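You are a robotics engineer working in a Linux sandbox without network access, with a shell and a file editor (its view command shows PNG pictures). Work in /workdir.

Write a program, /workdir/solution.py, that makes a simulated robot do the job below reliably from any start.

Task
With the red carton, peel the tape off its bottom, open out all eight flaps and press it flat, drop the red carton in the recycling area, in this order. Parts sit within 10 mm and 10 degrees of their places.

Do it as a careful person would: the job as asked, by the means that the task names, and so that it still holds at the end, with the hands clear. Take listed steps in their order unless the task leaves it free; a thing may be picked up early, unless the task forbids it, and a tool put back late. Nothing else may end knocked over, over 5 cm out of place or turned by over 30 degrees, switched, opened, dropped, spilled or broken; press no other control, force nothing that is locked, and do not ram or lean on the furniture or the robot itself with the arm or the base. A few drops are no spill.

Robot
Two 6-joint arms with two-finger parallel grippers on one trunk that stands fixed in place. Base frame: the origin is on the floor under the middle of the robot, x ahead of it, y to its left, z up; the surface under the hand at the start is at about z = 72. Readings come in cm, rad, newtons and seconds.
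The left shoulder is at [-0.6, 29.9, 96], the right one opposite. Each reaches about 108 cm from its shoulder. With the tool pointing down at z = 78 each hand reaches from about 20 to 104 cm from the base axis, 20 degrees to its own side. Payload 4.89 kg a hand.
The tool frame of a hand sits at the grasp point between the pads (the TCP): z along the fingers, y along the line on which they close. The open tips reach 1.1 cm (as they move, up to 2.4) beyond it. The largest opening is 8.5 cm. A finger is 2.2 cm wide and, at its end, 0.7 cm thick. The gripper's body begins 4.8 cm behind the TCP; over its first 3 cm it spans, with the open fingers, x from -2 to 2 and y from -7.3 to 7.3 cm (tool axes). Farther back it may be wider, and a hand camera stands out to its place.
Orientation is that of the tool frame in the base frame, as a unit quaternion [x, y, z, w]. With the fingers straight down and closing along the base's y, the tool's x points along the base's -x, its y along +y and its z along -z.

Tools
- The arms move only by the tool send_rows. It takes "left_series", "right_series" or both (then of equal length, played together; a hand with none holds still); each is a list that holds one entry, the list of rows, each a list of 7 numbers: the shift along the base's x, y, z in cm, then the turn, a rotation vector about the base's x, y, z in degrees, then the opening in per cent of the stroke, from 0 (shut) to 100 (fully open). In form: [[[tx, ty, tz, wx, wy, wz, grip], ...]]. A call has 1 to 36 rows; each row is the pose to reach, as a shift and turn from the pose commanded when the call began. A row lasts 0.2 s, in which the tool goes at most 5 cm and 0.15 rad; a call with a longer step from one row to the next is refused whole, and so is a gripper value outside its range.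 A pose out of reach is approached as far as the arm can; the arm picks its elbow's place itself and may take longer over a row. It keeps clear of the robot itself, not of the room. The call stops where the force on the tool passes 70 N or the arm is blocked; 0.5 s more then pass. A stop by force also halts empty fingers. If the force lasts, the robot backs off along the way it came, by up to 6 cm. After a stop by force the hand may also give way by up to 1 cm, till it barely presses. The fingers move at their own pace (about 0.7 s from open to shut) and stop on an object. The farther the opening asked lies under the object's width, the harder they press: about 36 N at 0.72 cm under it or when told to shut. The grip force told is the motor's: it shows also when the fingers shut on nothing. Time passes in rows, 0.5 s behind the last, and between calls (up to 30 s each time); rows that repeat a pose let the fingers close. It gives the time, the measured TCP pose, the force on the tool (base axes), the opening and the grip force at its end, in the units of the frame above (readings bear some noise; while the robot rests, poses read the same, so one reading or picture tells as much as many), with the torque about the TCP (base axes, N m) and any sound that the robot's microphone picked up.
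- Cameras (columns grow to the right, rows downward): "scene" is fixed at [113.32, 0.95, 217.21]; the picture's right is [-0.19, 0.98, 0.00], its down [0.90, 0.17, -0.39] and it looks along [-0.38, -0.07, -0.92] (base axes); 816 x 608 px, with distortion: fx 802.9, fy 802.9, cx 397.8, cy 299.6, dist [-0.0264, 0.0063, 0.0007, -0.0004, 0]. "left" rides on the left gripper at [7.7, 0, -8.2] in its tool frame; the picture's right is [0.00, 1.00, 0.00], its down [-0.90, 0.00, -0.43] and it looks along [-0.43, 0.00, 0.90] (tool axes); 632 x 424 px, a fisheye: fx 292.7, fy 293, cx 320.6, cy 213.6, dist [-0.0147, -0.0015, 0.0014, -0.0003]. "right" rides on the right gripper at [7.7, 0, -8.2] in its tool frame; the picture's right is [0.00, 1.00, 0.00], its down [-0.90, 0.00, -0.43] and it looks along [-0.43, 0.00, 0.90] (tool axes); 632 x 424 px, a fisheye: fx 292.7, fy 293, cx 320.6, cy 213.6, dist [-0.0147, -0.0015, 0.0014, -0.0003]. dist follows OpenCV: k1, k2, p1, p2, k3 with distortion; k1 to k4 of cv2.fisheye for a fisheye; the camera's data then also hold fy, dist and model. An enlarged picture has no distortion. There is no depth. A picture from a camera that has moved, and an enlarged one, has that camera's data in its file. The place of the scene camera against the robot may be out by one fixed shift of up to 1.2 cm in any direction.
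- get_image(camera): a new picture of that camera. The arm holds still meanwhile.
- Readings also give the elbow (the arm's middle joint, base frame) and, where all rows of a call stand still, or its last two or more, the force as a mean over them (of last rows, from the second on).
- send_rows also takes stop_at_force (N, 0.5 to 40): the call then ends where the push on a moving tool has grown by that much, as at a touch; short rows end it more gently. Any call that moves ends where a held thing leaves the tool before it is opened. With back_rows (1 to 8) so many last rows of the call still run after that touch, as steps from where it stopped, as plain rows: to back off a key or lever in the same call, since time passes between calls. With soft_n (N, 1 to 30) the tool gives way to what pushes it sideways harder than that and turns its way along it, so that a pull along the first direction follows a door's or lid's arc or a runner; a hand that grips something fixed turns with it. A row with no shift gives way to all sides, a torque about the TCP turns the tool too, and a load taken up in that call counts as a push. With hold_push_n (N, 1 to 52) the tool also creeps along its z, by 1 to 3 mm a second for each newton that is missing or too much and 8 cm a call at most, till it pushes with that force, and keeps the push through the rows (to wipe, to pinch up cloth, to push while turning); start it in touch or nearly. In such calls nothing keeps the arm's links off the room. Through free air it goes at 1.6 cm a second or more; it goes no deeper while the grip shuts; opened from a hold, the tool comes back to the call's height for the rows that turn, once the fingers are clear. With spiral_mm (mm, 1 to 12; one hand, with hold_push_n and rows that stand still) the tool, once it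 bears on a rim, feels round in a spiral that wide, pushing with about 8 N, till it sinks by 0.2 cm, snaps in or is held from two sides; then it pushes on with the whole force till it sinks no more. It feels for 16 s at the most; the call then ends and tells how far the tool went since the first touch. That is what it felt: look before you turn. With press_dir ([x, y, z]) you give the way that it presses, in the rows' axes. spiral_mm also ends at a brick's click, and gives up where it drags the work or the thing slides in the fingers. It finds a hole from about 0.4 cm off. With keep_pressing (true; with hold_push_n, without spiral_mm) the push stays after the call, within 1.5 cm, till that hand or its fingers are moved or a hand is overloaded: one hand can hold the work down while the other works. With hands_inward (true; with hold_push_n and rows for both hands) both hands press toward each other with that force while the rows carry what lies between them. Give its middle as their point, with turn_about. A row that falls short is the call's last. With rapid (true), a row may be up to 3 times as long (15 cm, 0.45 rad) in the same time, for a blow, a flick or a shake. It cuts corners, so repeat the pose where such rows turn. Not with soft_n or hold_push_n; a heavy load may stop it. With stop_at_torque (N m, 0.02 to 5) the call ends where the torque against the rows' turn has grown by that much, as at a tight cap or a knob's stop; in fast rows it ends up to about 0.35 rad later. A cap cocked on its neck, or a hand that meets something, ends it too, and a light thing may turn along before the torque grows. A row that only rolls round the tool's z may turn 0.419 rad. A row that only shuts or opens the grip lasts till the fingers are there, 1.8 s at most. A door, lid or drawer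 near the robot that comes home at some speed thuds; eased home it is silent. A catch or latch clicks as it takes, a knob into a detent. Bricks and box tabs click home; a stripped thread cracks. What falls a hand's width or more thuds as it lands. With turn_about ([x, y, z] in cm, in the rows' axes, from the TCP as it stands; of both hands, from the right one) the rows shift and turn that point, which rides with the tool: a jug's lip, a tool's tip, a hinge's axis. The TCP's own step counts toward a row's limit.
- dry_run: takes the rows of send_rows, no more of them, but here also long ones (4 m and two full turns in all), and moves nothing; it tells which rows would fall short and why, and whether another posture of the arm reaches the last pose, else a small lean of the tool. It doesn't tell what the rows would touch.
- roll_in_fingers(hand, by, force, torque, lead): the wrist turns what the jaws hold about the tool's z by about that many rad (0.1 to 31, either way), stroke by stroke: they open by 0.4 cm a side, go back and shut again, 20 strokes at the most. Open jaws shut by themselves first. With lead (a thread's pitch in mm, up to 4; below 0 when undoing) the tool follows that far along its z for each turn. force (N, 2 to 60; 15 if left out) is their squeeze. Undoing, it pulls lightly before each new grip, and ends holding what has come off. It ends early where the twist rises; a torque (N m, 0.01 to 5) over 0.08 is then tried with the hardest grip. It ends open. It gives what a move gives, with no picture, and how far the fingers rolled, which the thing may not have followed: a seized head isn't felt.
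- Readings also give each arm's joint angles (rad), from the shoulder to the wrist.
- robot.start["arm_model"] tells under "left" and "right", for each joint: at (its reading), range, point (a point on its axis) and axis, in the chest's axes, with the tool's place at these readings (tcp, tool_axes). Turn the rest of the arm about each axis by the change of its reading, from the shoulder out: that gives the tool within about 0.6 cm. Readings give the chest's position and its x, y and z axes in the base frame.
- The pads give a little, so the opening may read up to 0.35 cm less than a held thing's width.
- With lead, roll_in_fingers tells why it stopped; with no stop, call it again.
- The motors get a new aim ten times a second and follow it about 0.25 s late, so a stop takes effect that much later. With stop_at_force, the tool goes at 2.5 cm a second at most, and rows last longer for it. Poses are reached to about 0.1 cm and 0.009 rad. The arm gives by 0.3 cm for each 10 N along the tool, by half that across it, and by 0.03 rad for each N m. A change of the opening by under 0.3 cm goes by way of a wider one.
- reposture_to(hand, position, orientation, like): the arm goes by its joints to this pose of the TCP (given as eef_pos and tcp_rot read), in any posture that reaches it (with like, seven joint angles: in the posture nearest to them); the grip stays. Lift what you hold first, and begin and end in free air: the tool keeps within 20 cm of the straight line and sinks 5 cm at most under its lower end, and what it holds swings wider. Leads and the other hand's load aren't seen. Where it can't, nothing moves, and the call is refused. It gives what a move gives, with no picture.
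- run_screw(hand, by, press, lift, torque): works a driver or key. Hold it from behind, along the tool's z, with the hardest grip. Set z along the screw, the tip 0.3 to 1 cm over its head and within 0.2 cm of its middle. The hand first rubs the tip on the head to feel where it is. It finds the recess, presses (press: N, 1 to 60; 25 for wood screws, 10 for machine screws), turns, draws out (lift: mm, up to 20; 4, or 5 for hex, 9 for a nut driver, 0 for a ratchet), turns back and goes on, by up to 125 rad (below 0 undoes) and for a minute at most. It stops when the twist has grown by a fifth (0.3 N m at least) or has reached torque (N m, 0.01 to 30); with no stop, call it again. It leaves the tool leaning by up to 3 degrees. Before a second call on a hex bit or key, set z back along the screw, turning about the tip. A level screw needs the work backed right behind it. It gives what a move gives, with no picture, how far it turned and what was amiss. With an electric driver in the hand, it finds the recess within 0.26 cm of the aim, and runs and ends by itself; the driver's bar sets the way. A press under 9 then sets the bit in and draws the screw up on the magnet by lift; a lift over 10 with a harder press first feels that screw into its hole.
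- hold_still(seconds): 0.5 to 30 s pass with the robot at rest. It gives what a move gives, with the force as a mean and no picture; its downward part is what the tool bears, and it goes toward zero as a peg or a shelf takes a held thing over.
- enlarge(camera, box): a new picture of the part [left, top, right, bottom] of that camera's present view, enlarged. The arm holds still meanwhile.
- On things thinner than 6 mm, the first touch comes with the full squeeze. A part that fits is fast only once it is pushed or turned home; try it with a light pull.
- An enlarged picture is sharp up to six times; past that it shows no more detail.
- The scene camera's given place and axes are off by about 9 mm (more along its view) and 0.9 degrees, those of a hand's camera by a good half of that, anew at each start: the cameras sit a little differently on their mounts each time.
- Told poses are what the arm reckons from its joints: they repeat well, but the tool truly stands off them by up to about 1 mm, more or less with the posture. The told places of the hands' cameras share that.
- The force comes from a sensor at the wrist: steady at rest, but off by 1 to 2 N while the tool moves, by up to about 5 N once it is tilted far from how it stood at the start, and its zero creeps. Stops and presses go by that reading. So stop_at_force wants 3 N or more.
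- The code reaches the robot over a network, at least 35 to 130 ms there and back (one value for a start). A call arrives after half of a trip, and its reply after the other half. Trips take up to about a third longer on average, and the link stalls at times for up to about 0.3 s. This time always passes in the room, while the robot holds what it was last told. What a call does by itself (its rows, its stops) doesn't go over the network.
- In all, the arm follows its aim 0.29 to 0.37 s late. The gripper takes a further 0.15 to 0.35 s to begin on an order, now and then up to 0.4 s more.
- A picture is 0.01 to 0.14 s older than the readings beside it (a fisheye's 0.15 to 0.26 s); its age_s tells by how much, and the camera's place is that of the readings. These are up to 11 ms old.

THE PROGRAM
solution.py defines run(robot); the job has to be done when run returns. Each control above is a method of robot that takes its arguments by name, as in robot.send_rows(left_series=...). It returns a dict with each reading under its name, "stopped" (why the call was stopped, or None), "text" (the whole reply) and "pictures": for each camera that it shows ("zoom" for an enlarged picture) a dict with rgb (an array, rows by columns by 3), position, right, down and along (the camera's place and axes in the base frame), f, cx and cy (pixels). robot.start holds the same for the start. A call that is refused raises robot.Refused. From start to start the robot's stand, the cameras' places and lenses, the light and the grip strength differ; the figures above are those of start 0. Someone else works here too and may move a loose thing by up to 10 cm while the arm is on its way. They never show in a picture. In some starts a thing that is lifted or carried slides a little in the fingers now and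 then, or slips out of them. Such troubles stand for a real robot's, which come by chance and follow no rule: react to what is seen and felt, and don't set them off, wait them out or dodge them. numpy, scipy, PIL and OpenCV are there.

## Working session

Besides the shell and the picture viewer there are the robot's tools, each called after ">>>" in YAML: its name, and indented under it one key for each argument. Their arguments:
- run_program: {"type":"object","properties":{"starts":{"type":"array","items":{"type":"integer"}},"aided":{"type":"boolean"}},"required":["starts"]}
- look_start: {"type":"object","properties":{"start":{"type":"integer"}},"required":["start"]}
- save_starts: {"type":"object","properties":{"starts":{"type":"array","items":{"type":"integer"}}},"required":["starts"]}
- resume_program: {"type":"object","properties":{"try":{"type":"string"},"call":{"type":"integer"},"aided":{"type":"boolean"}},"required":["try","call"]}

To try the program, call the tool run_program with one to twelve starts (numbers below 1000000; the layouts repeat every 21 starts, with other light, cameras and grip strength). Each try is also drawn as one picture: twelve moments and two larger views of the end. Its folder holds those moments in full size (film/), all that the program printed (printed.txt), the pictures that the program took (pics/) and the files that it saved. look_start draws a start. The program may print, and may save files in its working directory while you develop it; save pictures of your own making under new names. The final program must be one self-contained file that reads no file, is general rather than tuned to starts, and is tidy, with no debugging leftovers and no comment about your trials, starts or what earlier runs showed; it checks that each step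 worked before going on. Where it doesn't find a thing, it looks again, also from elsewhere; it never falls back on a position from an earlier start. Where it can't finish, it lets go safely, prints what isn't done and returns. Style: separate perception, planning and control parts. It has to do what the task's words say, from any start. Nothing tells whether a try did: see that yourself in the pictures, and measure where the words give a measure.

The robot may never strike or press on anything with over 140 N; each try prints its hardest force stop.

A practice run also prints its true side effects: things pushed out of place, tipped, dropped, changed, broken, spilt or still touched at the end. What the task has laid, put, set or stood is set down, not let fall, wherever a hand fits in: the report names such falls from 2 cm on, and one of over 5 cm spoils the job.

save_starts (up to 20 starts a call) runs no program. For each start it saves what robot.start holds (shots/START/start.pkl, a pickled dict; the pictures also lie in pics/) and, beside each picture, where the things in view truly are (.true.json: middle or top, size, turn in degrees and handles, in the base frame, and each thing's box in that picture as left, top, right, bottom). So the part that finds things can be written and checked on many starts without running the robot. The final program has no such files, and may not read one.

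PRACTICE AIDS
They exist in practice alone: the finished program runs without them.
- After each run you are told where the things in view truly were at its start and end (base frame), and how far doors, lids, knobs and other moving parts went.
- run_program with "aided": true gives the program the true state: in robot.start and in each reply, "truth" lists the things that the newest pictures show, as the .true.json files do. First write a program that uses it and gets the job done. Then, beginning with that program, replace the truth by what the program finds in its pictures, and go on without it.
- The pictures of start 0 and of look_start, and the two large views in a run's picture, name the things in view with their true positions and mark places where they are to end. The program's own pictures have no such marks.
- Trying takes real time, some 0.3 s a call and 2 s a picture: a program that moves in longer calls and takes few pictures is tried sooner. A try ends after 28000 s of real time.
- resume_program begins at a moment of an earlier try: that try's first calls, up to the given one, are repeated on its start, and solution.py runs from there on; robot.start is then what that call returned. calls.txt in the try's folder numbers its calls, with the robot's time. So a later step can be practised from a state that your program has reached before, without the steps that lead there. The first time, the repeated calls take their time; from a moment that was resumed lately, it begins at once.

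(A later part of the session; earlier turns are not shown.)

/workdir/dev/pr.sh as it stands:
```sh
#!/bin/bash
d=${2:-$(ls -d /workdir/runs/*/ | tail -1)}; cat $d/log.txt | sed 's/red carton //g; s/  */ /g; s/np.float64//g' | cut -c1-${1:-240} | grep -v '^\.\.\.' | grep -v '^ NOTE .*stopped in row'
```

>>> run_program:
  starts: [115,200,201,202,203,204]
  aided: true

```text
start 115: the program ran to its end; ended at 55 s after 34 calls; force stops 0; side effects: none; picture: runs/055_start115/film.png
truly, at the start (base frame, cm): red carton middle [54.0, -11.0, 80.8], turned -87.0 degrees; recycling area top [83.5, 22.0, 72.0], turned -90.0 degrees; red carton top front flap middle [50.2, -11.2, 91.9], turned to -53.3 degrees (shut 90.0, open 0.0); red carton top left flap middle [66.9, -2.9, 93.7], turned to 27.4 degrees (shut 90.0, open 0.0); red carton top right flap middle [67.5, -16.3, 92.4], turned to 51.2 degrees (shut 90.0, open 0.0); red carton far side panel middle [66.8, -0.7, 80.8], turned to 0.0 degrees (shut 0.0, open 88.0); green-marked carton top front flap middle [83.3, -33.9, 95.6], turned to -1.0 degrees (shut 90.0, open 0.0); red carton side panel middle [67.7, -20.0, 80.8], turned to -0.0 degrees (shut 0.0, open 88.0)
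truly, at the end (base frame, cm): red carton middle [75.9, -17.3, 81.8], turned -174.0 degrees; recycling area top [83.5, 22.0, 72.0], turned -90.0 degrees; red carton far side panel middle [66.2, -8.2, 91.4], turned to -0.0 degrees (shut 0.0, open 88.0); red carton top left flap middle [75.2, 1.3, 93.1], turned to -20.7 degrees (shut 90.0, open 0.0); red carton bottom left flap middle [60.3, -14.5, 86.7], turned to 90.0 degrees (shut 90.0, open 0.0); red carton end panel middle [56.5, 0.8, 81.8], turned to -0.0 degrees (shut 0.0, open 88.0); red carton tape length middle [54.6, -9.4, 81.8], turned to -0.3 degrees (shut 0.0, open 165.0); red carton tape length middle [57.4, -12.0, 81.8], turned to 0.3 degrees (shut 0.0, open 165.0); red carton tape length middle [51.8, -6.7, 81.8], turned to -89.8 degrees (shut 0.0, open 165.0); red carton tape length middle [60.2, -14.6, 81.8], turned to -0.3 degrees (shut 0.0, open 165.0); red carton top back flap middle [63.4, 11.5, 81.8], turned to -29.6 degrees (shut 90.0, open 0.0); red carton tape length middle [63.0, -17.3, 81.8], turned to 0.3 degrees (shut 0.0, open 165.0); red carton bottom right flap middle [60.3, -14.5, 76.9], turned to 90.0 degrees (shut 90.0, open 0.0); red carton tape length middle [65.8, -19.9, 81.8], turned to -0.3 degrees (shut 0.0, open 165.0); red carton top right flap middle [74.2, 0.3, 75.9], turned to 50.9 degrees (shut 90.0, open 0.0); red carton side panel middle [66.2, -8.2, 72.1], turned to 0.0 degrees (shut 0.0, open 88.0)
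truly, parts that move: red carton top front flap turns from 90 (shut) to 0 (open) degrees: -53.3 at the start, -55.2 to -53.3 on the way, -54.9 at the end; red carton top left flap turns from 90 (shut) to 0 (open) degrees: 27.4 at the start, -90.9 to 27.4 on the way, -20.7 at the end; red carton top right flap turns from 90 (shut) to 0 (open) degrees: 51.2 at the start, 50.9 to 51.7 on the way, 50.9 at the end; red carton far side panel turns from 0 (shut) to 88 (open) degrees: 0 at the start, 0 to 0 on the way, -0 at the end; green-marked carton top front flap turns from 90 (shut) to 0 (open) degrees: -1 at the start, -1 to -1 on the way, -1 at the end; red carton side panel turns from 0 (shut) to 88 (open) degrees: -0 at the start, -0 to -0 on the way, 0 at the end; red carton top back flap turns from 90 (shut) to 0 (open) degrees: -28.7 at the start, -29.7 to -28.7 on the way, -29.6 at the end; foil-lined carton top front flap turns from 90 (shut) to 0 (open) degrees: -35 at the start, -35 to -35 on the way, -35 at the end

start 200: the program ran to its end; ended at 58 s after 34 calls; force stops 0; side effects: none; picture: runs/055_start200/film.png
truly, at the start (base frame, cm): red carton middle [64.0, -21.0, 80.8], turned -87.0 degrees; recycling area top [93.5, 12.0, 72.0], turned -90.0 degrees; red carton top front flap middle [60.2, -21.2, 91.9], turned to -53.3 degrees (shut 90.0, open 0.0); red carton top right flap middle [77.5, -26.3, 92.4], turned to 51.2 degrees (shut 90.0, open 0.0); red carton top left flap middle [76.9, -12.9, 93.7], turned to 27.4 degrees (shut 90.0, open 0.0); red carton side panel middle [77.7, -30.0, 80.8], turned to -0.0 degrees (shut 0.0, open 88.0); green-marked carton top front flap middle [93.2, -44.0, 95.6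], turned to -1.0 degrees (shut 90.0, open 0.0)
truly, at the end (base frame, cm): red carton middle [84.5, -27.3, 81.8], turned -177.0 degrees; recycling area top [93.5, 12.0, 72.0], turned -90.0 degrees; red carton far side panel middle [74.8, -18.3, 91.4], turned to -0.0 degrees (shut 0.0, open 88.0); red carton top left flap middle [83.8, -8.7, 93.0], turned to -18.4 degrees (shut 90.0, open 0.0); red carton bottom left flap middle [69.0, -24.6, 86.7], turned to 90.0 degrees (shut 90.0, open 0.0); red carton end panel middle [65.1, -9.4, 81.8], turned to -0.0 degrees (shut 0.0, open 88.0); red carton tape length middle [63.2, -19.5, 81.8], turned to -0.4 degrees (shut 0.0, open 165.0); red carton tape length middle [66.0, -22.1, 81.8], turned to 0.4 degrees (shut 0.0, open 165.0); red carton tape length middle [60.4, -16.9, 81.8], turned to -89.8 degrees (shut 0.0, open 165.0); red carton tape length middle [68.8, -24.8, 81.8], turned to -0.3 degrees (shut 0.0, open 165.0); red carton tape length middle [71.6, -27.4, 81.8], turned to 0.3 degrees (shut 0.0, open 165.0); red carton top back flap middle [71.9, 1.4, 81.8], turned to -29.8 degrees (shut 90.0, open 0.0); red carton bottom right flap middle [69.0, -24.6, 76.9], turned to 90.0 degrees (shut 90.0, open 0.0); red carton tape length middle [74.5, -30.0, 81.8], turned to -0.3 degrees (shut 0.0, open 165.0); red carton tape length middle [77.3, -32.6, 81.8], turned to 0.3 degrees (shut 0.0, open 165.0); red carton top front flap middle [94.9, -22.0, 81.8], turned to -55.2 degrees (shut 90.0, open 0.0)
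truly, parts that move: red carton top front flap turns from 90 (shut) to 0 (open) degrees: -53.3 at the start, -55.2 to -53.3 on the way, -55.2 at the end; red carton top right flap turns from 90 (shut) to 0 (open) degrees: 51.2 at the start, 50.6 to 51.5 on the way, 50.6 at the end; red carton top left flap turns from 90 (shut) to 0 (open) degrees: 27.4 at the start, -89.6 to 27.4 on the way, -18.4 at the end; red carton side panel turns from 0 (shut) to 88 (open) degrees: -0 at the start, -0 to -0 on the way, 0 at the end; green-marked carton top front flap turns from 90 (shut) to 0 (open) degrees: -1 at the start, -1 to -1 on the way, -1 at the end; red carton top back flap turns from 90 (shut) to 0 (open) degrees: -28.7 at the start, -29.8 to -28.7 on the way, -29.8 at the end; red carton far side panel turns from 0 (shut) to 88 (open) degrees: 0 at the start, 0 to 0 on the way, -0 at the end; red carton bottom front flap turns from 90 (shut) to 0 (open) degrees: 89.9 at the start, 89.7 to 89.9 on the way, 89.7 at the end

start 201: the program ran to its end; ended at 58 s after 34 calls; force stops 0; side effects: none; picture: runs/055_start201/film.png
truly, at the start (base frame, cm): red carton middle [59.0, -21.0, 80.8], turned -87.0 degrees; recycling area top [88.5, 12.0, 72.0], turned -90.0 degrees; red carton top front flap middle [55.2, -21.2, 91.9], turned to -53.3 degrees (shut 90.0, open 0.0); red carton top right flap middle [72.5, -26.3, 92.4], turned to 51.2 degrees (shut 90.0, open 0.0); green-marked carton top front flap middle [88.3, -43.9, 95.6], turned to -1.0 degrees (shut 90.0, open 0.0); red carton top left flap middle [71.9, -12.9, 93.7], turned to 27.4 degrees (shut 90.0, open 0.0); red carton side panel middle [72.7, -30.0, 80.8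], turned to -0.0 degrees (shut 0.0, open 88.0); foil-lined carton top front flap middle [88.4, -60.5, 90.6], turned to -35.0 degrees (shut 90.0, open 0.0)
truly, at the end (base frame, cm): red carton middle [78.8, -28.7, 81.8], turned -161.0 degrees; recycling area top [88.5, 12.0, 72.0], turned -90.0 degrees; red carton far side panel middle [69.1, -19.6, 91.4], turned to -0.0 degrees (shut 0.0, open 88.0); red carton bottom left flap middle [63.3, -25.9, 86.7], turned to 90.0 degrees (shut 90.0, open 0.0); red carton top left flap middle [78.1, -10.1, 93.1], turned to -20.7 degrees (shut 90.0, open 0.0); red carton end panel middle [59.4, -10.7, 81.8], turned to -0.0 degrees (shut 0.0, open 88.0); red carton tape middle [56.8, -12.5, 81.8], turned -43.0 degrees; red carton bottom back flap middle [57.3, -19.9, 81.8], turned to 89.7 degrees (shut 90.0, open 0.0); red carton tape length middle [57.5, -20.8, 81.8], turned to -0.4 degrees (shut 0.0, open 165.0); red carton tape length middle [54.9, -15.2, 81.8], turned to 24.1 degrees (shut 0.0, open 165.0); red carton tape length middle [60.3, -23.5, 81.8], turned to 0.4 degrees (shut 0.0, open 165.0); red carton tape length middle [54.7, -18.2, 81.8], turned to -89.8 degrees (shut 0.0, open 165.0); red carton tape length middle [63.1, -26.1, 81.8], turned to -0.4 degrees (shut 0.0, open 165.0); red carton tape length middle [65.9, -28.7, 81.8], turned to 0.3 degrees (shut 0.0, open 165.0); red carton top back flap middle [66.2, 0.1, 81.8], turned to -29.4 degrees (shut 90.0, open 0.0); red carton bottom right flap middle [63.3, -25.9, 76.9], turned to 90.0 degrees (shut 90.0, open 0.0)
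truly, parts that move: red carton top front flap turns from 90 (shut) to 0 (open) degrees: -53.3 at the start, -54.6 to -53.3 on the way, -54.6 at the end; red carton top right flap turns from 90 (shut) to 0 (open) degrees: 51.2 at the start, 50.9 to 51.4 on the way, 50.9 at the end; green-marked carton top front flap turns from 90 (shut) to 0 (open) degrees: -1 at the start, -1 to -1 on the way, -1 at the end; red carton top left flap turns from 90 (shut) to 0 (open) degrees: 27.4 at the start, -90.9 to 27.4 on the way, -20.7 at the end; red carton side panel turns from 0 (shut) to 88 (open) degrees: -0 at the start, -0 to -0 on the way, 0 at the end; foil-lined carton top front flap turns from 90 (shut) to 0 (open) degrees: -35 at the start, -35 to -35 on the way, -35 at the end; red carton far side panel turns from 0 (shut) to 88 (open) degrees: 0 at the start, 0 to 0 on the way, -0 at the end; red carton top back flap turns from 90 (shut) to 0 (open) degrees: -28.7 at the start, -29.4 to -28.7 on the way, -29.4 at the end

start 202: the program ran to its end; ended at 60 s after 34 calls; force stops 0; side effects: none; picture: runs/055_start202/film.png
truly, at the start (base frame, cm): red carton middle [54.0, -11.0, 80.8], turned -87.0 degrees; recycling area top [83.5, 22.0, 72.0], turned -90.0 degrees; red carton top right flap middle [67.5, -16.3, 92.4], turned to 51.2 degrees (shut 90.0, open 0.0); green-marked carton top front flap middle [83.2, -33.9, 95.6], turned to -1.0 degrees (shut 90.0, open 0.0); red carton top front flap middle [50.2, -11.2, 91.9], turned to -53.3 degrees (shut 90.0, open 0.0); red carton side panel middle [67.7, -20.0, 80.8], turned to -0.0 degrees (shut 0.0, open 88.0); foil-lined carton top front flap middle [83.4, -50.5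, 90.6], turned to -35.0 degrees (shut 90.0, open 0.0); red carton top left flap middle [66.9, -2.9, 93.7], turned to 27.4 degrees (shut 90.0, open 0.0); green-marked carton middle [83.3, -34.0, 82.2], turned -94.0 degrees; red carton top back flap middle [82.8, -9.7, 93.3], turned to -28.7 degrees (shut 90.0, open 0.0); green-marked carton top right flap middle [95.3, -42.4, 96.0], turned to 1.0 degrees (shut 90.0, open 0.0); green-marked carton top left flap middle [96.3, -27.1, 96.0], turned to 3.0 degrees (shut 90.0, open 0.0); red carton far side panel middle [66.8, -0.7, 80.8], turned to 0.0 degrees (shut 0.0, open 88.0); foil-lined carton middle [85.4, -50.6, 80.1], turned -93.0 degrees; red carton bottom right flap middle [67.5, -15.3, 72.2], turned to 90.2 degrees (shut 90.0, open 0.0); red carton end panel middle [80.5, -9.7, 80.7], turned to 0.0 degrees (shut 0.0, open 88.0)
truly, at the end (base frame, cm): red carton middle [76.5, -17.4, 81.8], turned -173.0 degrees; recycling area top [83.5, 22.0, 72.0], turned -90.0 degrees; red carton far side panel middle [66.8, -8.4, 91.4], turned to -0.0 degrees (shut 0.0, open 88.0); red carton top left flap middle [75.7, 1.2, 93.2], turned to -21.1 degrees (shut 90.0, open 0.0); red carton bottom left flap middle [60.9, -14.7, 86.7], turned to 90.0 degrees (shut 90.0, open 0.0); red carton end panel middle [57.0, 0.6, 81.8], turned to -0.0 degrees (shut 0.0, open 88.0); red carton tape length middle [55.2, -9.6, 81.8], turned to -0.4 degrees (shut 0.0, open 165.0); red carton tape length middle [58.0, -12.2, 81.8], turned to 0.3 degrees (shut 0.0, open 165.0); red carton tape length middle [52.4, -7.0, 81.8], turned to -89.8 degrees (shut 0.0, open 165.0); red carton tape length middle [60.8, -14.8, 81.8], turned to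 -0.3 degrees (shut 0.0, open 165.0); red carton top back flap middle [63.8, 11.4, 81.8], turned to -29.6 degrees (shut 90.0, open 0.0); red carton tape length middle [63.6, -17.4, 81.8], turned to 0.3 degrees (shut 0.0, open 165.0); red carton bottom right flap middle [60.9, -14.7, 76.9], turned to 90.0 degrees (shut 90.0, open 0.0); red carton tape length middle [66.4, -20.0, 81.8], turned to -0.3 degrees (shut 0.0, open 165.0); red carton tape length middle [69.2, -22.7, 81.8], turned to 0.3 degrees (shut 0.0, open 165.0); red carton top front flap middle [86.9, -12.0, 81.8], turned to -55.0 degrees (shut 90.0, open 0.0)
truly, parts that move: red carton top right flap turns from 90 (shut) to 0 (open) degrees: 51.2 at the start, 51.2 to 51.8 on the way, 51.6 at the end; green-marked carton top front flap turns from 90 (shut) to 0 (open) degrees: -1 at the start, -1 to -1 on the way, -1 at the end; red carton top front flap turns from 90 (shut) to 0 (open) degrees: -53.3 at the start, -55.1 to -53.3 on the way, -55 at the end; red carton side panel turns from 0 (shut) to 88 (open) degrees: -0 at the start, -0 to -0 on the way, 0 at the end; foil-lined carton top front flap turns from 90 (shut) to 0 (open) degrees: -35 at the start, -35 to -35 on the way, -35 at the end; red carton top left flap turns from 90 (shut) to 0 (open) degrees: 27.4 at the start, -89.9 to 27.4 on the way, -21.1 at the end; red carton top back flap turns from 90 (shut) to 0 (open) degrees: -28.7 at the start, -29.6 to -28.7 on the way, -29.6 at the end; green-marked carton top right flap turns from 90 (shut) to 0 (open) degrees: 1 at the start, 1 to 1 on the way, 1 at the end

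start 203: the program ran to its end; ended at 57 s after 34 calls; force stops 0; side effects: none; picture: runs/055_start203/film.png
truly, at the start (base frame, cm): red carton middle [64.0, -21.0, 80.8], turned -87.0 degrees; recycling area top [93.5, 12.0, 72.0], turned -90.0 degrees; red carton top right flap middle [77.5, -26.3, 92.4], turned to 51.2 degrees (shut 90.0, open 0.0); red carton top front flap middle [60.2, -21.2, 91.9], turned to -53.3 degrees (shut 90.0, open 0.0); green-marked carton top front flap middle [93.2, -44.0, 95.6], turned to -1.0 degrees (shut 90.0, open 0.0); red carton top left flap middle [76.9, -12.9, 93.7], turned to 27.4 degrees (shut 90.0, open 0.0); red carton side panel middle [77.7, -30.0, 80.8], turned to -0.0 degrees (shut 0.0, open 88.0); red carton top back flap middle [92.7, -19.7, 93.3], turned to -28.7 degrees (shut 90.0, open 0.0); green-marked carton middle [93.3, -44.0, 82.2], turned -94.0 degrees; foil-lined carton top front flap middle [93.3, -60.5, 90.6], turned to -35.0 degrees (shut 90.0, open 0.0); red carton bottom front flap middle [68.8, -20.8, 72.5], turned to 89.9 degrees (shut 90.0, open 0.0); red carton bottom right flap middle [77.5, -25.3, 72.2], turned to 90.2 degrees (shut 90.0, open 0.0); red carton far side panel middle [76.8, -10.8, 80.8], turned to 0.0 degrees (shut 0.0, open 88.0); green-marked carton top left flap middle [106.3, -37.1, 96.0], turned to 3.0 degrees (shut 90.0, open 0.0); red carton end panel middle [90.5, -19.7, 80.7], turned to 0.0 degrees (shut 0.0, open 88.0); green-marked carton top right flap middle [105.3, -52.4, 96.0], turned to 1.0 degrees (shut 90.0, open 0.0)
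truly, at the end (base frame, cm): red carton middle [83.0, -27.6, 81.8], turned -177.0 degrees; recycling area top [93.5, 12.0, 72.0], turned -90.0 degrees; red carton far side panel middle [73.4, -18.6, 91.4], turned to -0.0 degrees (shut 0.0, open 88.0); red carton bottom left flap middle [67.5, -24.9, 86.7], turned to 90.0 degrees (shut 90.0, open 0.0); red carton top left flap middle [82.3, -9.1, 93.2], turned to -21.8 degrees (shut 90.0, open 0.0); red carton end panel middle [63.6, -9.6, 81.8], turned to -0.0 degrees (shut 0.0, open 88.0); red carton tape length middle [61.7, -19.8, 81.8], turned to -0.3 degrees (shut 0.0, open 165.0); red carton tape length middle [64.5, -22.4, 81.8], turned to 0.3 degrees (shut 0.0, open 165.0); red carton tape length middle [58.9, -17.1, 81.8], turned to -89.8 degrees (shut 0.0, open 165.0); red carton tape length middle [67.3, -25.0, 81.8], turned to -0.3 degrees (shut 0.0, open 165.0); red carton tape length middle [70.1, -27.6, 81.8], turned to 0.3 degrees (shut 0.0, open 165.0); red carton top back flap middle [70.5, 1.1, 81.8], turned to -29.1 degrees (shut 90.0, open 0.0); red carton bottom right flap middle [67.5, -24.9, 76.9], turned to 90.0 degrees (shut 90.0, open 0.0); red carton tape length middle [72.9, -30.3, 81.8], turned to -0.3 degrees (shut 0.0, open 165.0); red carton tape length middle [75.7, -32.9, 81.8], turned to 0.3 degrees (shut 0.0, open 165.0); red carton top front flap middle [93.4, -22.3, 81.8], turned to -55.2 degrees (shut 90.0, open 0.0)
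truly, parts that move: red carton top right flap turns from 90 (shut) to 0 (open) degrees: 51.2 at the start, 50.4 to 51.4 on the way, 50.4 at the end; red carton top front flap turns from 90 (shut) to 0 (open) degrees: -53.3 at the start, -55.6 to -53.3 on the way, -55.2 at the end; green-marked carton top front flap turns from 90 (shut) to 0 (open) degrees: -1 at the start, -1 to -1 on the way, -1 at the end; red carton top left flap turns from 90 (shut) to 0 (open) degrees: 27.4 at the start, -92.2 to 27.4 on the way, -21.8 at the end; red carton side panel turns from 0 (shut) to 88 (open) degrees: -0 at the start, -0 to -0 on the way, 0 at the end; red carton top back flap turns from 90 (shut) to 0 (open) degrees: -28.7 at the start, -29.4 to -28.7 on the way, -29.1 at the end; foil-lined carton top front flap turns from 90 (shut) to 0 (open) degrees: -35 at the start, -35 to -35 on the way, -35 at the end; red carton bottom front flap turns from 90 (shut) to 0 (open) degrees: 89.9 at the start, 89.7 to 90.1 on the way, 90.1 at the end

start 204: the program ran to its end; ended at 58 s after 34 calls; force stops 0; side effects: none; picture: runs/055_start204/film.png
truly, at the start (base frame, cm): red carton middle [64.0, -21.0, 80.8], turned -87.0 degrees; recycling area top [93.5, 12.0, 72.0], turned -90.0 degrees; red carton top front flap middle [60.2, -21.2, 91.9], turned to -53.3 degrees (shut 90.0, open 0.0); red carton top right flap middle [77.5, -26.3, 92.4], turned to 51.2 degrees (shut 90.0, open 0.0); green-marked carton top front flap middle [93.3, -43.9, 95.6], turned to -1.0 degrees (shut 90.0, open 0.0); red carton side panel middle [77.7, -30.0, 80.8], turned to -0.0 degrees (shut 0.0, open 88.0); red carton top left flap middle [76.9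, -12.9, 93.7], turned to 27.4 degrees (shut 90.0, open 0.0); foil-lined carton top front flap middle [93.4, -60.5, 90.6], turned to -35.0 degrees (shut 90.0, open 0.0); green-marked carton middle [93.3, -43.9, 82.2], turned -93.0 degrees; red carton top back flap middle [92.8, -19.6, 93.3], turned to -28.7 degrees (shut 90.0, open 0.0); red carton bottom front flap middle [68.8, -20.8, 72.5], turned to 89.9 degrees (shut 90.0, open 0.0)
truly, at the end (base frame, cm): red carton middle [83.3, -27.5, 81.8], turned -178.0 degrees; recycling area top [93.5, 12.0, 72.0], turned -90.0 degrees; red carton far side panel middle [73.6, -18.5, 91.4], turned to -0.0 degrees (shut 0.0, open 88.0); red carton top left flap middle [82.5, -8.9, 93.1], turned to -19.7 degrees (shut 90.0, open 0.0); red carton bottom left flap middle [67.7, -24.8, 86.7], turned to 90.0 degrees (shut 90.0, open 0.0); red carton end panel middle [63.8, -9.5, 81.8], turned to -0.0 degrees (shut 0.0, open 88.0); red carton tape length middle [62.0, -19.7, 81.8], turned to -0.4 degrees (shut 0.0, open 165.0); red carton tape length middle [64.8, -22.3, 81.8], turned to 0.3 degrees (shut 0.0, open 165.0); red carton tape length middle [59.2, -17.1, 81.8], turned to -89.8 degrees (shut 0.0, open 165.0); red carton tape length middle [67.6, -24.9, 81.8], turned to -0.3 degrees (shut 0.0, open 165.0); red carton tape length middle [70.4, -27.6, 81.8], turned to 0.3 degrees (shut 0.0, open 165.0); red carton top back flap middle [70.7, 1.2, 81.8], turned to -29.5 degrees (shut 90.0, open 0.0); red carton bottom right flap middle [67.7, -24.8, 76.9], turned to 90.0 degrees (shut 90.0, open 0.0); red carton tape length middle [73.2, -30.2, 81.8], turned to -0.3 degrees (shut 0.0, open 165.0); red carton tape length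 middle [76.0, -32.8, 81.8], turned to 0.3 degrees (shut 0.0, open 165.0); red carton top front flap middle [93.7, -22.1, 81.8], turned to -54.9 degrees (shut 90.0, open 0.0)
truly, parts that move: red carton top front flap turns from 90 (shut) to 0 (open) degrees: -53.3 at the start, -54.9 to -53.3 on the way, -54.9 at the end; red carton top right flap turns from 90 (shut) to 0 (open) degrees: 51.2 at the start, 51.2 to 51.6 on the way, 51.3 at the end; green-marked carton top front flap turns from 90 (shut) to 0 (open) degrees: -1 at the start, -1 to -1 on the way, -1 at the end; red carton side panel turns from 0 (shut) to 88 (open) degrees: -0 at the start, -0 to -0 on the way, 0 at the end; red carton top left flap turns from 90 (shut) to 0 (open) degrees: 27.4 at the start, -89.8 to 27.4 on the way, -19.7 at the end; foil-lined carton top front flap turns from 90 (shut) to 0 (open) degrees: -35 at the start, -35 to -35 on the way, -35 at the end; red carton top back flap turns from 90 (shut) to 0 (open) degrees: -28.7 at the start, -29.5 to -28.7 on the way, -29.5 at the end; red carton bottom front flap turns from 90 (shut) to 0 (open) degrees: 89.9 at the start, 89.7 to 89.9 on the way, 89.7 at the end
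```

```bash
cd /workdir/dev; cp solution_clean_a.py ../solution.py; md5sum ../solution.py; for s in 115 200 201 202 203 204; do echo == $s; grep -E "^## see|^##    true" ../runs/055_start$s/log.txt | sed 's/secure\///' | cut -c1-130 | awk '/^## see/{printf "%s", $0; next}{print "  |", $(NF-3),$(NF-2),$(NF-1),$NF}'; done; grep -n -B3 -A6 "fit0.73" ../runs/05[23]*/log.txt ../runs/049*/log.txt | grep still | cut -c1-200
```

```text
f9ced4a6a846a38deea00d78865ba95d  ../solution.py
== 115
## see02 locate 4.4s fit0.39 est (66.64,-9.57,1.2)U sh0 Tf-50 Tr10 Tb-20 Tl34  | err -0.58 0.80 -1.6
## see03 tip_over/still_there 0.2s fit0.88 est (66.24,-9.17,0.9)U sh0   | err -0.98 1.20 -1.9
## see04 tip_over/still_there 0.1s fit0.89 est (65.94,-8.47,1.2)U sh0   | err -1.28 1.90 -1.6
## see05 locate 0.3s fit0.89 est (65.80,-8.26,135.3)L sh0 Tf-52 Tr-30 Tb-34 Tl-12  | err -0.46 -0.00 -1.8
## see06 hold_down/still_there 0.2s fit0.94 est (66.38,-8.14,135.3)L sh0   | err 0.12 0.12 -1.8
== 200
## see02 locate 4.3s fit0.43 est (76.67,-20.40,2.0)U sh0 Tf-51 Tr48 Tb-24 Tl27  | err -0.55 -0.04 -0.9
## see03 tip_over/still_there 0.2s fit0.93 est (76.85,-20.10,2.0)U sh0   | err -0.37 0.26 -0.9
## see04 tip_over/still_there 0.1s fit0.95 est (76.85,-20.52,1.4)U sh0   | err -0.37 -0.16 -1.4
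## see05 locate 0.3s fit0.92 est (74.42,-18.50,136.5)L sh0 Tf-51 Tr-39 Tb-30 Tl-22  | err -0.43 -0.15 -0.6
## see06 hold_down/still_there 0.2s fit0.96 est (73.95,-18.62,135.9)L sh0   | err -0.91 -0.27 -1.1
== 201
## see02 locate 4.5s fit0.54 est (72.10,-20.23,2.1)U sh0 Tf-58 Tr51 Tb-10 Tl28  | err -0.12 0.13 -0.7
## see03 tip_over/still_there 0.2s fit0.90 est (71.98,-19.93,1.2)U sh0   | err -0.24 0.43 -1.6
## see04 tip_over/still_there 0.1s fit0.90 est (72.10,-20.53,2.1)U sh0   | err -0.12 -0.17 -0.7
## see05 locate 0.3s fit0.90 est (68.67,-20.18,137.0)L sh0 Tf-51 Tr-46 Tb-33 Tl-20  | err -0.48 -0.52 -0.0
## see06 hold_down/still_there 0.2s fit0.94 est (68.55,-20.05,136.6)L sh0   | err -0.55 -0.45 -0.4
== 202
## see02 locate 4.5s fit0.49 est (67.64,-9.80,2.8)U sh0 Tf-57 Tr48 Tb-8 Tl33  | err 0.42 0.56 -0.1
## see03 tip_over/still_there 0.2s fit0.90 est (67.46,-9.80,1.9)U sh0   | err 0.24 0.56 -0.9
## see04 tip_over/still_there 0.1s fit0.93 est (67.64,-9.80,3.1)U sh0   | err 0.42 0.56 0.3
## see05 locate 0.3s fit0.90 est (66.62,-8.39,136.2)L sh0 Tf-48 Tr48 Tb-30 Tl-15  | err -0.23 0.06 -0.9
## see06 hold_down/still_there 0.2s fit0.94 est (66.62,-8.91,136.5)L sh0   | err -0.23 -0.46 -0.5
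== 203
## see02 locate 4.4s fit0.46 est (76.58,-21.03,1.9)U sh0 Tf-48 Tr46 Tb-30 Tl26  | err -0.64 -0.67 -1.0
## see03 tip_over/still_there 0.2s fit0.92 est (76.46,-20.33,1.3)U sh0   | err -0.76 0.03 -1.5
## see04 tip_over/still_there 0.1s fit0.93 est (76.46,-20.73,1.7)U sh0   | err -0.76 -0.37 -1.2
## see05 locate 0.3s fit0.89 est (73.08,-19.18,136.7)L sh0 Tf-56 Tr51 Tb-30 Tl-27  | err -0.38 -0.52 -0.3
## see06 hold_down/still_there 0.2s fit0.92 est (72.55,-19.18,136.3)L sh0   | err -0.90 -0.52 -0.7
== 204
## see02 locate 4.5s fit0.55 est (76.97,-20.13,3.3)U sh0 Tf-50 Tr48 Tb-15 Tl30  | err -0.25 0.24 0.5
## see03 tip_over/still_there 0.2s fit0.92 est (76.67,-20.25,1.7)U sh0   | err -0.55 0.12 -1.1
## see04 tip_over/still_there 0.1s fit0.93 est (76.67,-20.13,1.2)U sh0   | err -0.55 0.24 -1.6
## see05 locate 0.3s fit0.90 est (73.30,-18.75,137.0)L sh0 Tf-52 Tr-42 Tb-30 Tl-20  | err -0.36 -0.19 -0.0
## see06 hold_down/still_there 0.2s fit0.93 est (73.42,-18.75,136.1)L sh0   | err -0.24 -0.19 -0.9
../runs/052_start4/log.txt:17:## see03 peel_tape/secure/tip_over/still_there 0.2s fit0.73 est None 
```

```bash
cd /workdir/runs/054_start115; ls pics | grep png | head -16 | tr '\n' ' '; python3 - <<'E'
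import cv2,numpy as np,glob
L=sorted(glob.glob('pics/*_left.png')); print(L[:9])
ims=[cv2.imread(f) for f in L[3:9]]
for f,im in zip(L[3:9],ims): cv2.putText(im,f[5:8],(5,22),0,0.7,(0,255,255),2)
cv2.imwrite('/workdir/v/m.jpg',cv2.resize(np.vstack([np.hstack(ims[:3]),np.hstack(ims[3:])]),None,fx=0.8,fy=0.8))
E
```

```text
000_left.png 000_right.png 000_scene.png 002_left.png 004_right.png 005_left.png 006_scene.png 008_left.png 009_right.png 012_left.png 013_right.png 015_left.png 016_right.png 019_left.png 020_right.png 022_left.png ['pics/000_left.png', 'pics/002_left.png', 'pics/005_left.png', 'pics/008_left.png', 'pics/012_left.png', 'pics/015_left.png', 'pics/019_left.png', 'pics/022_left.png', 'pics/036_left.png']
```

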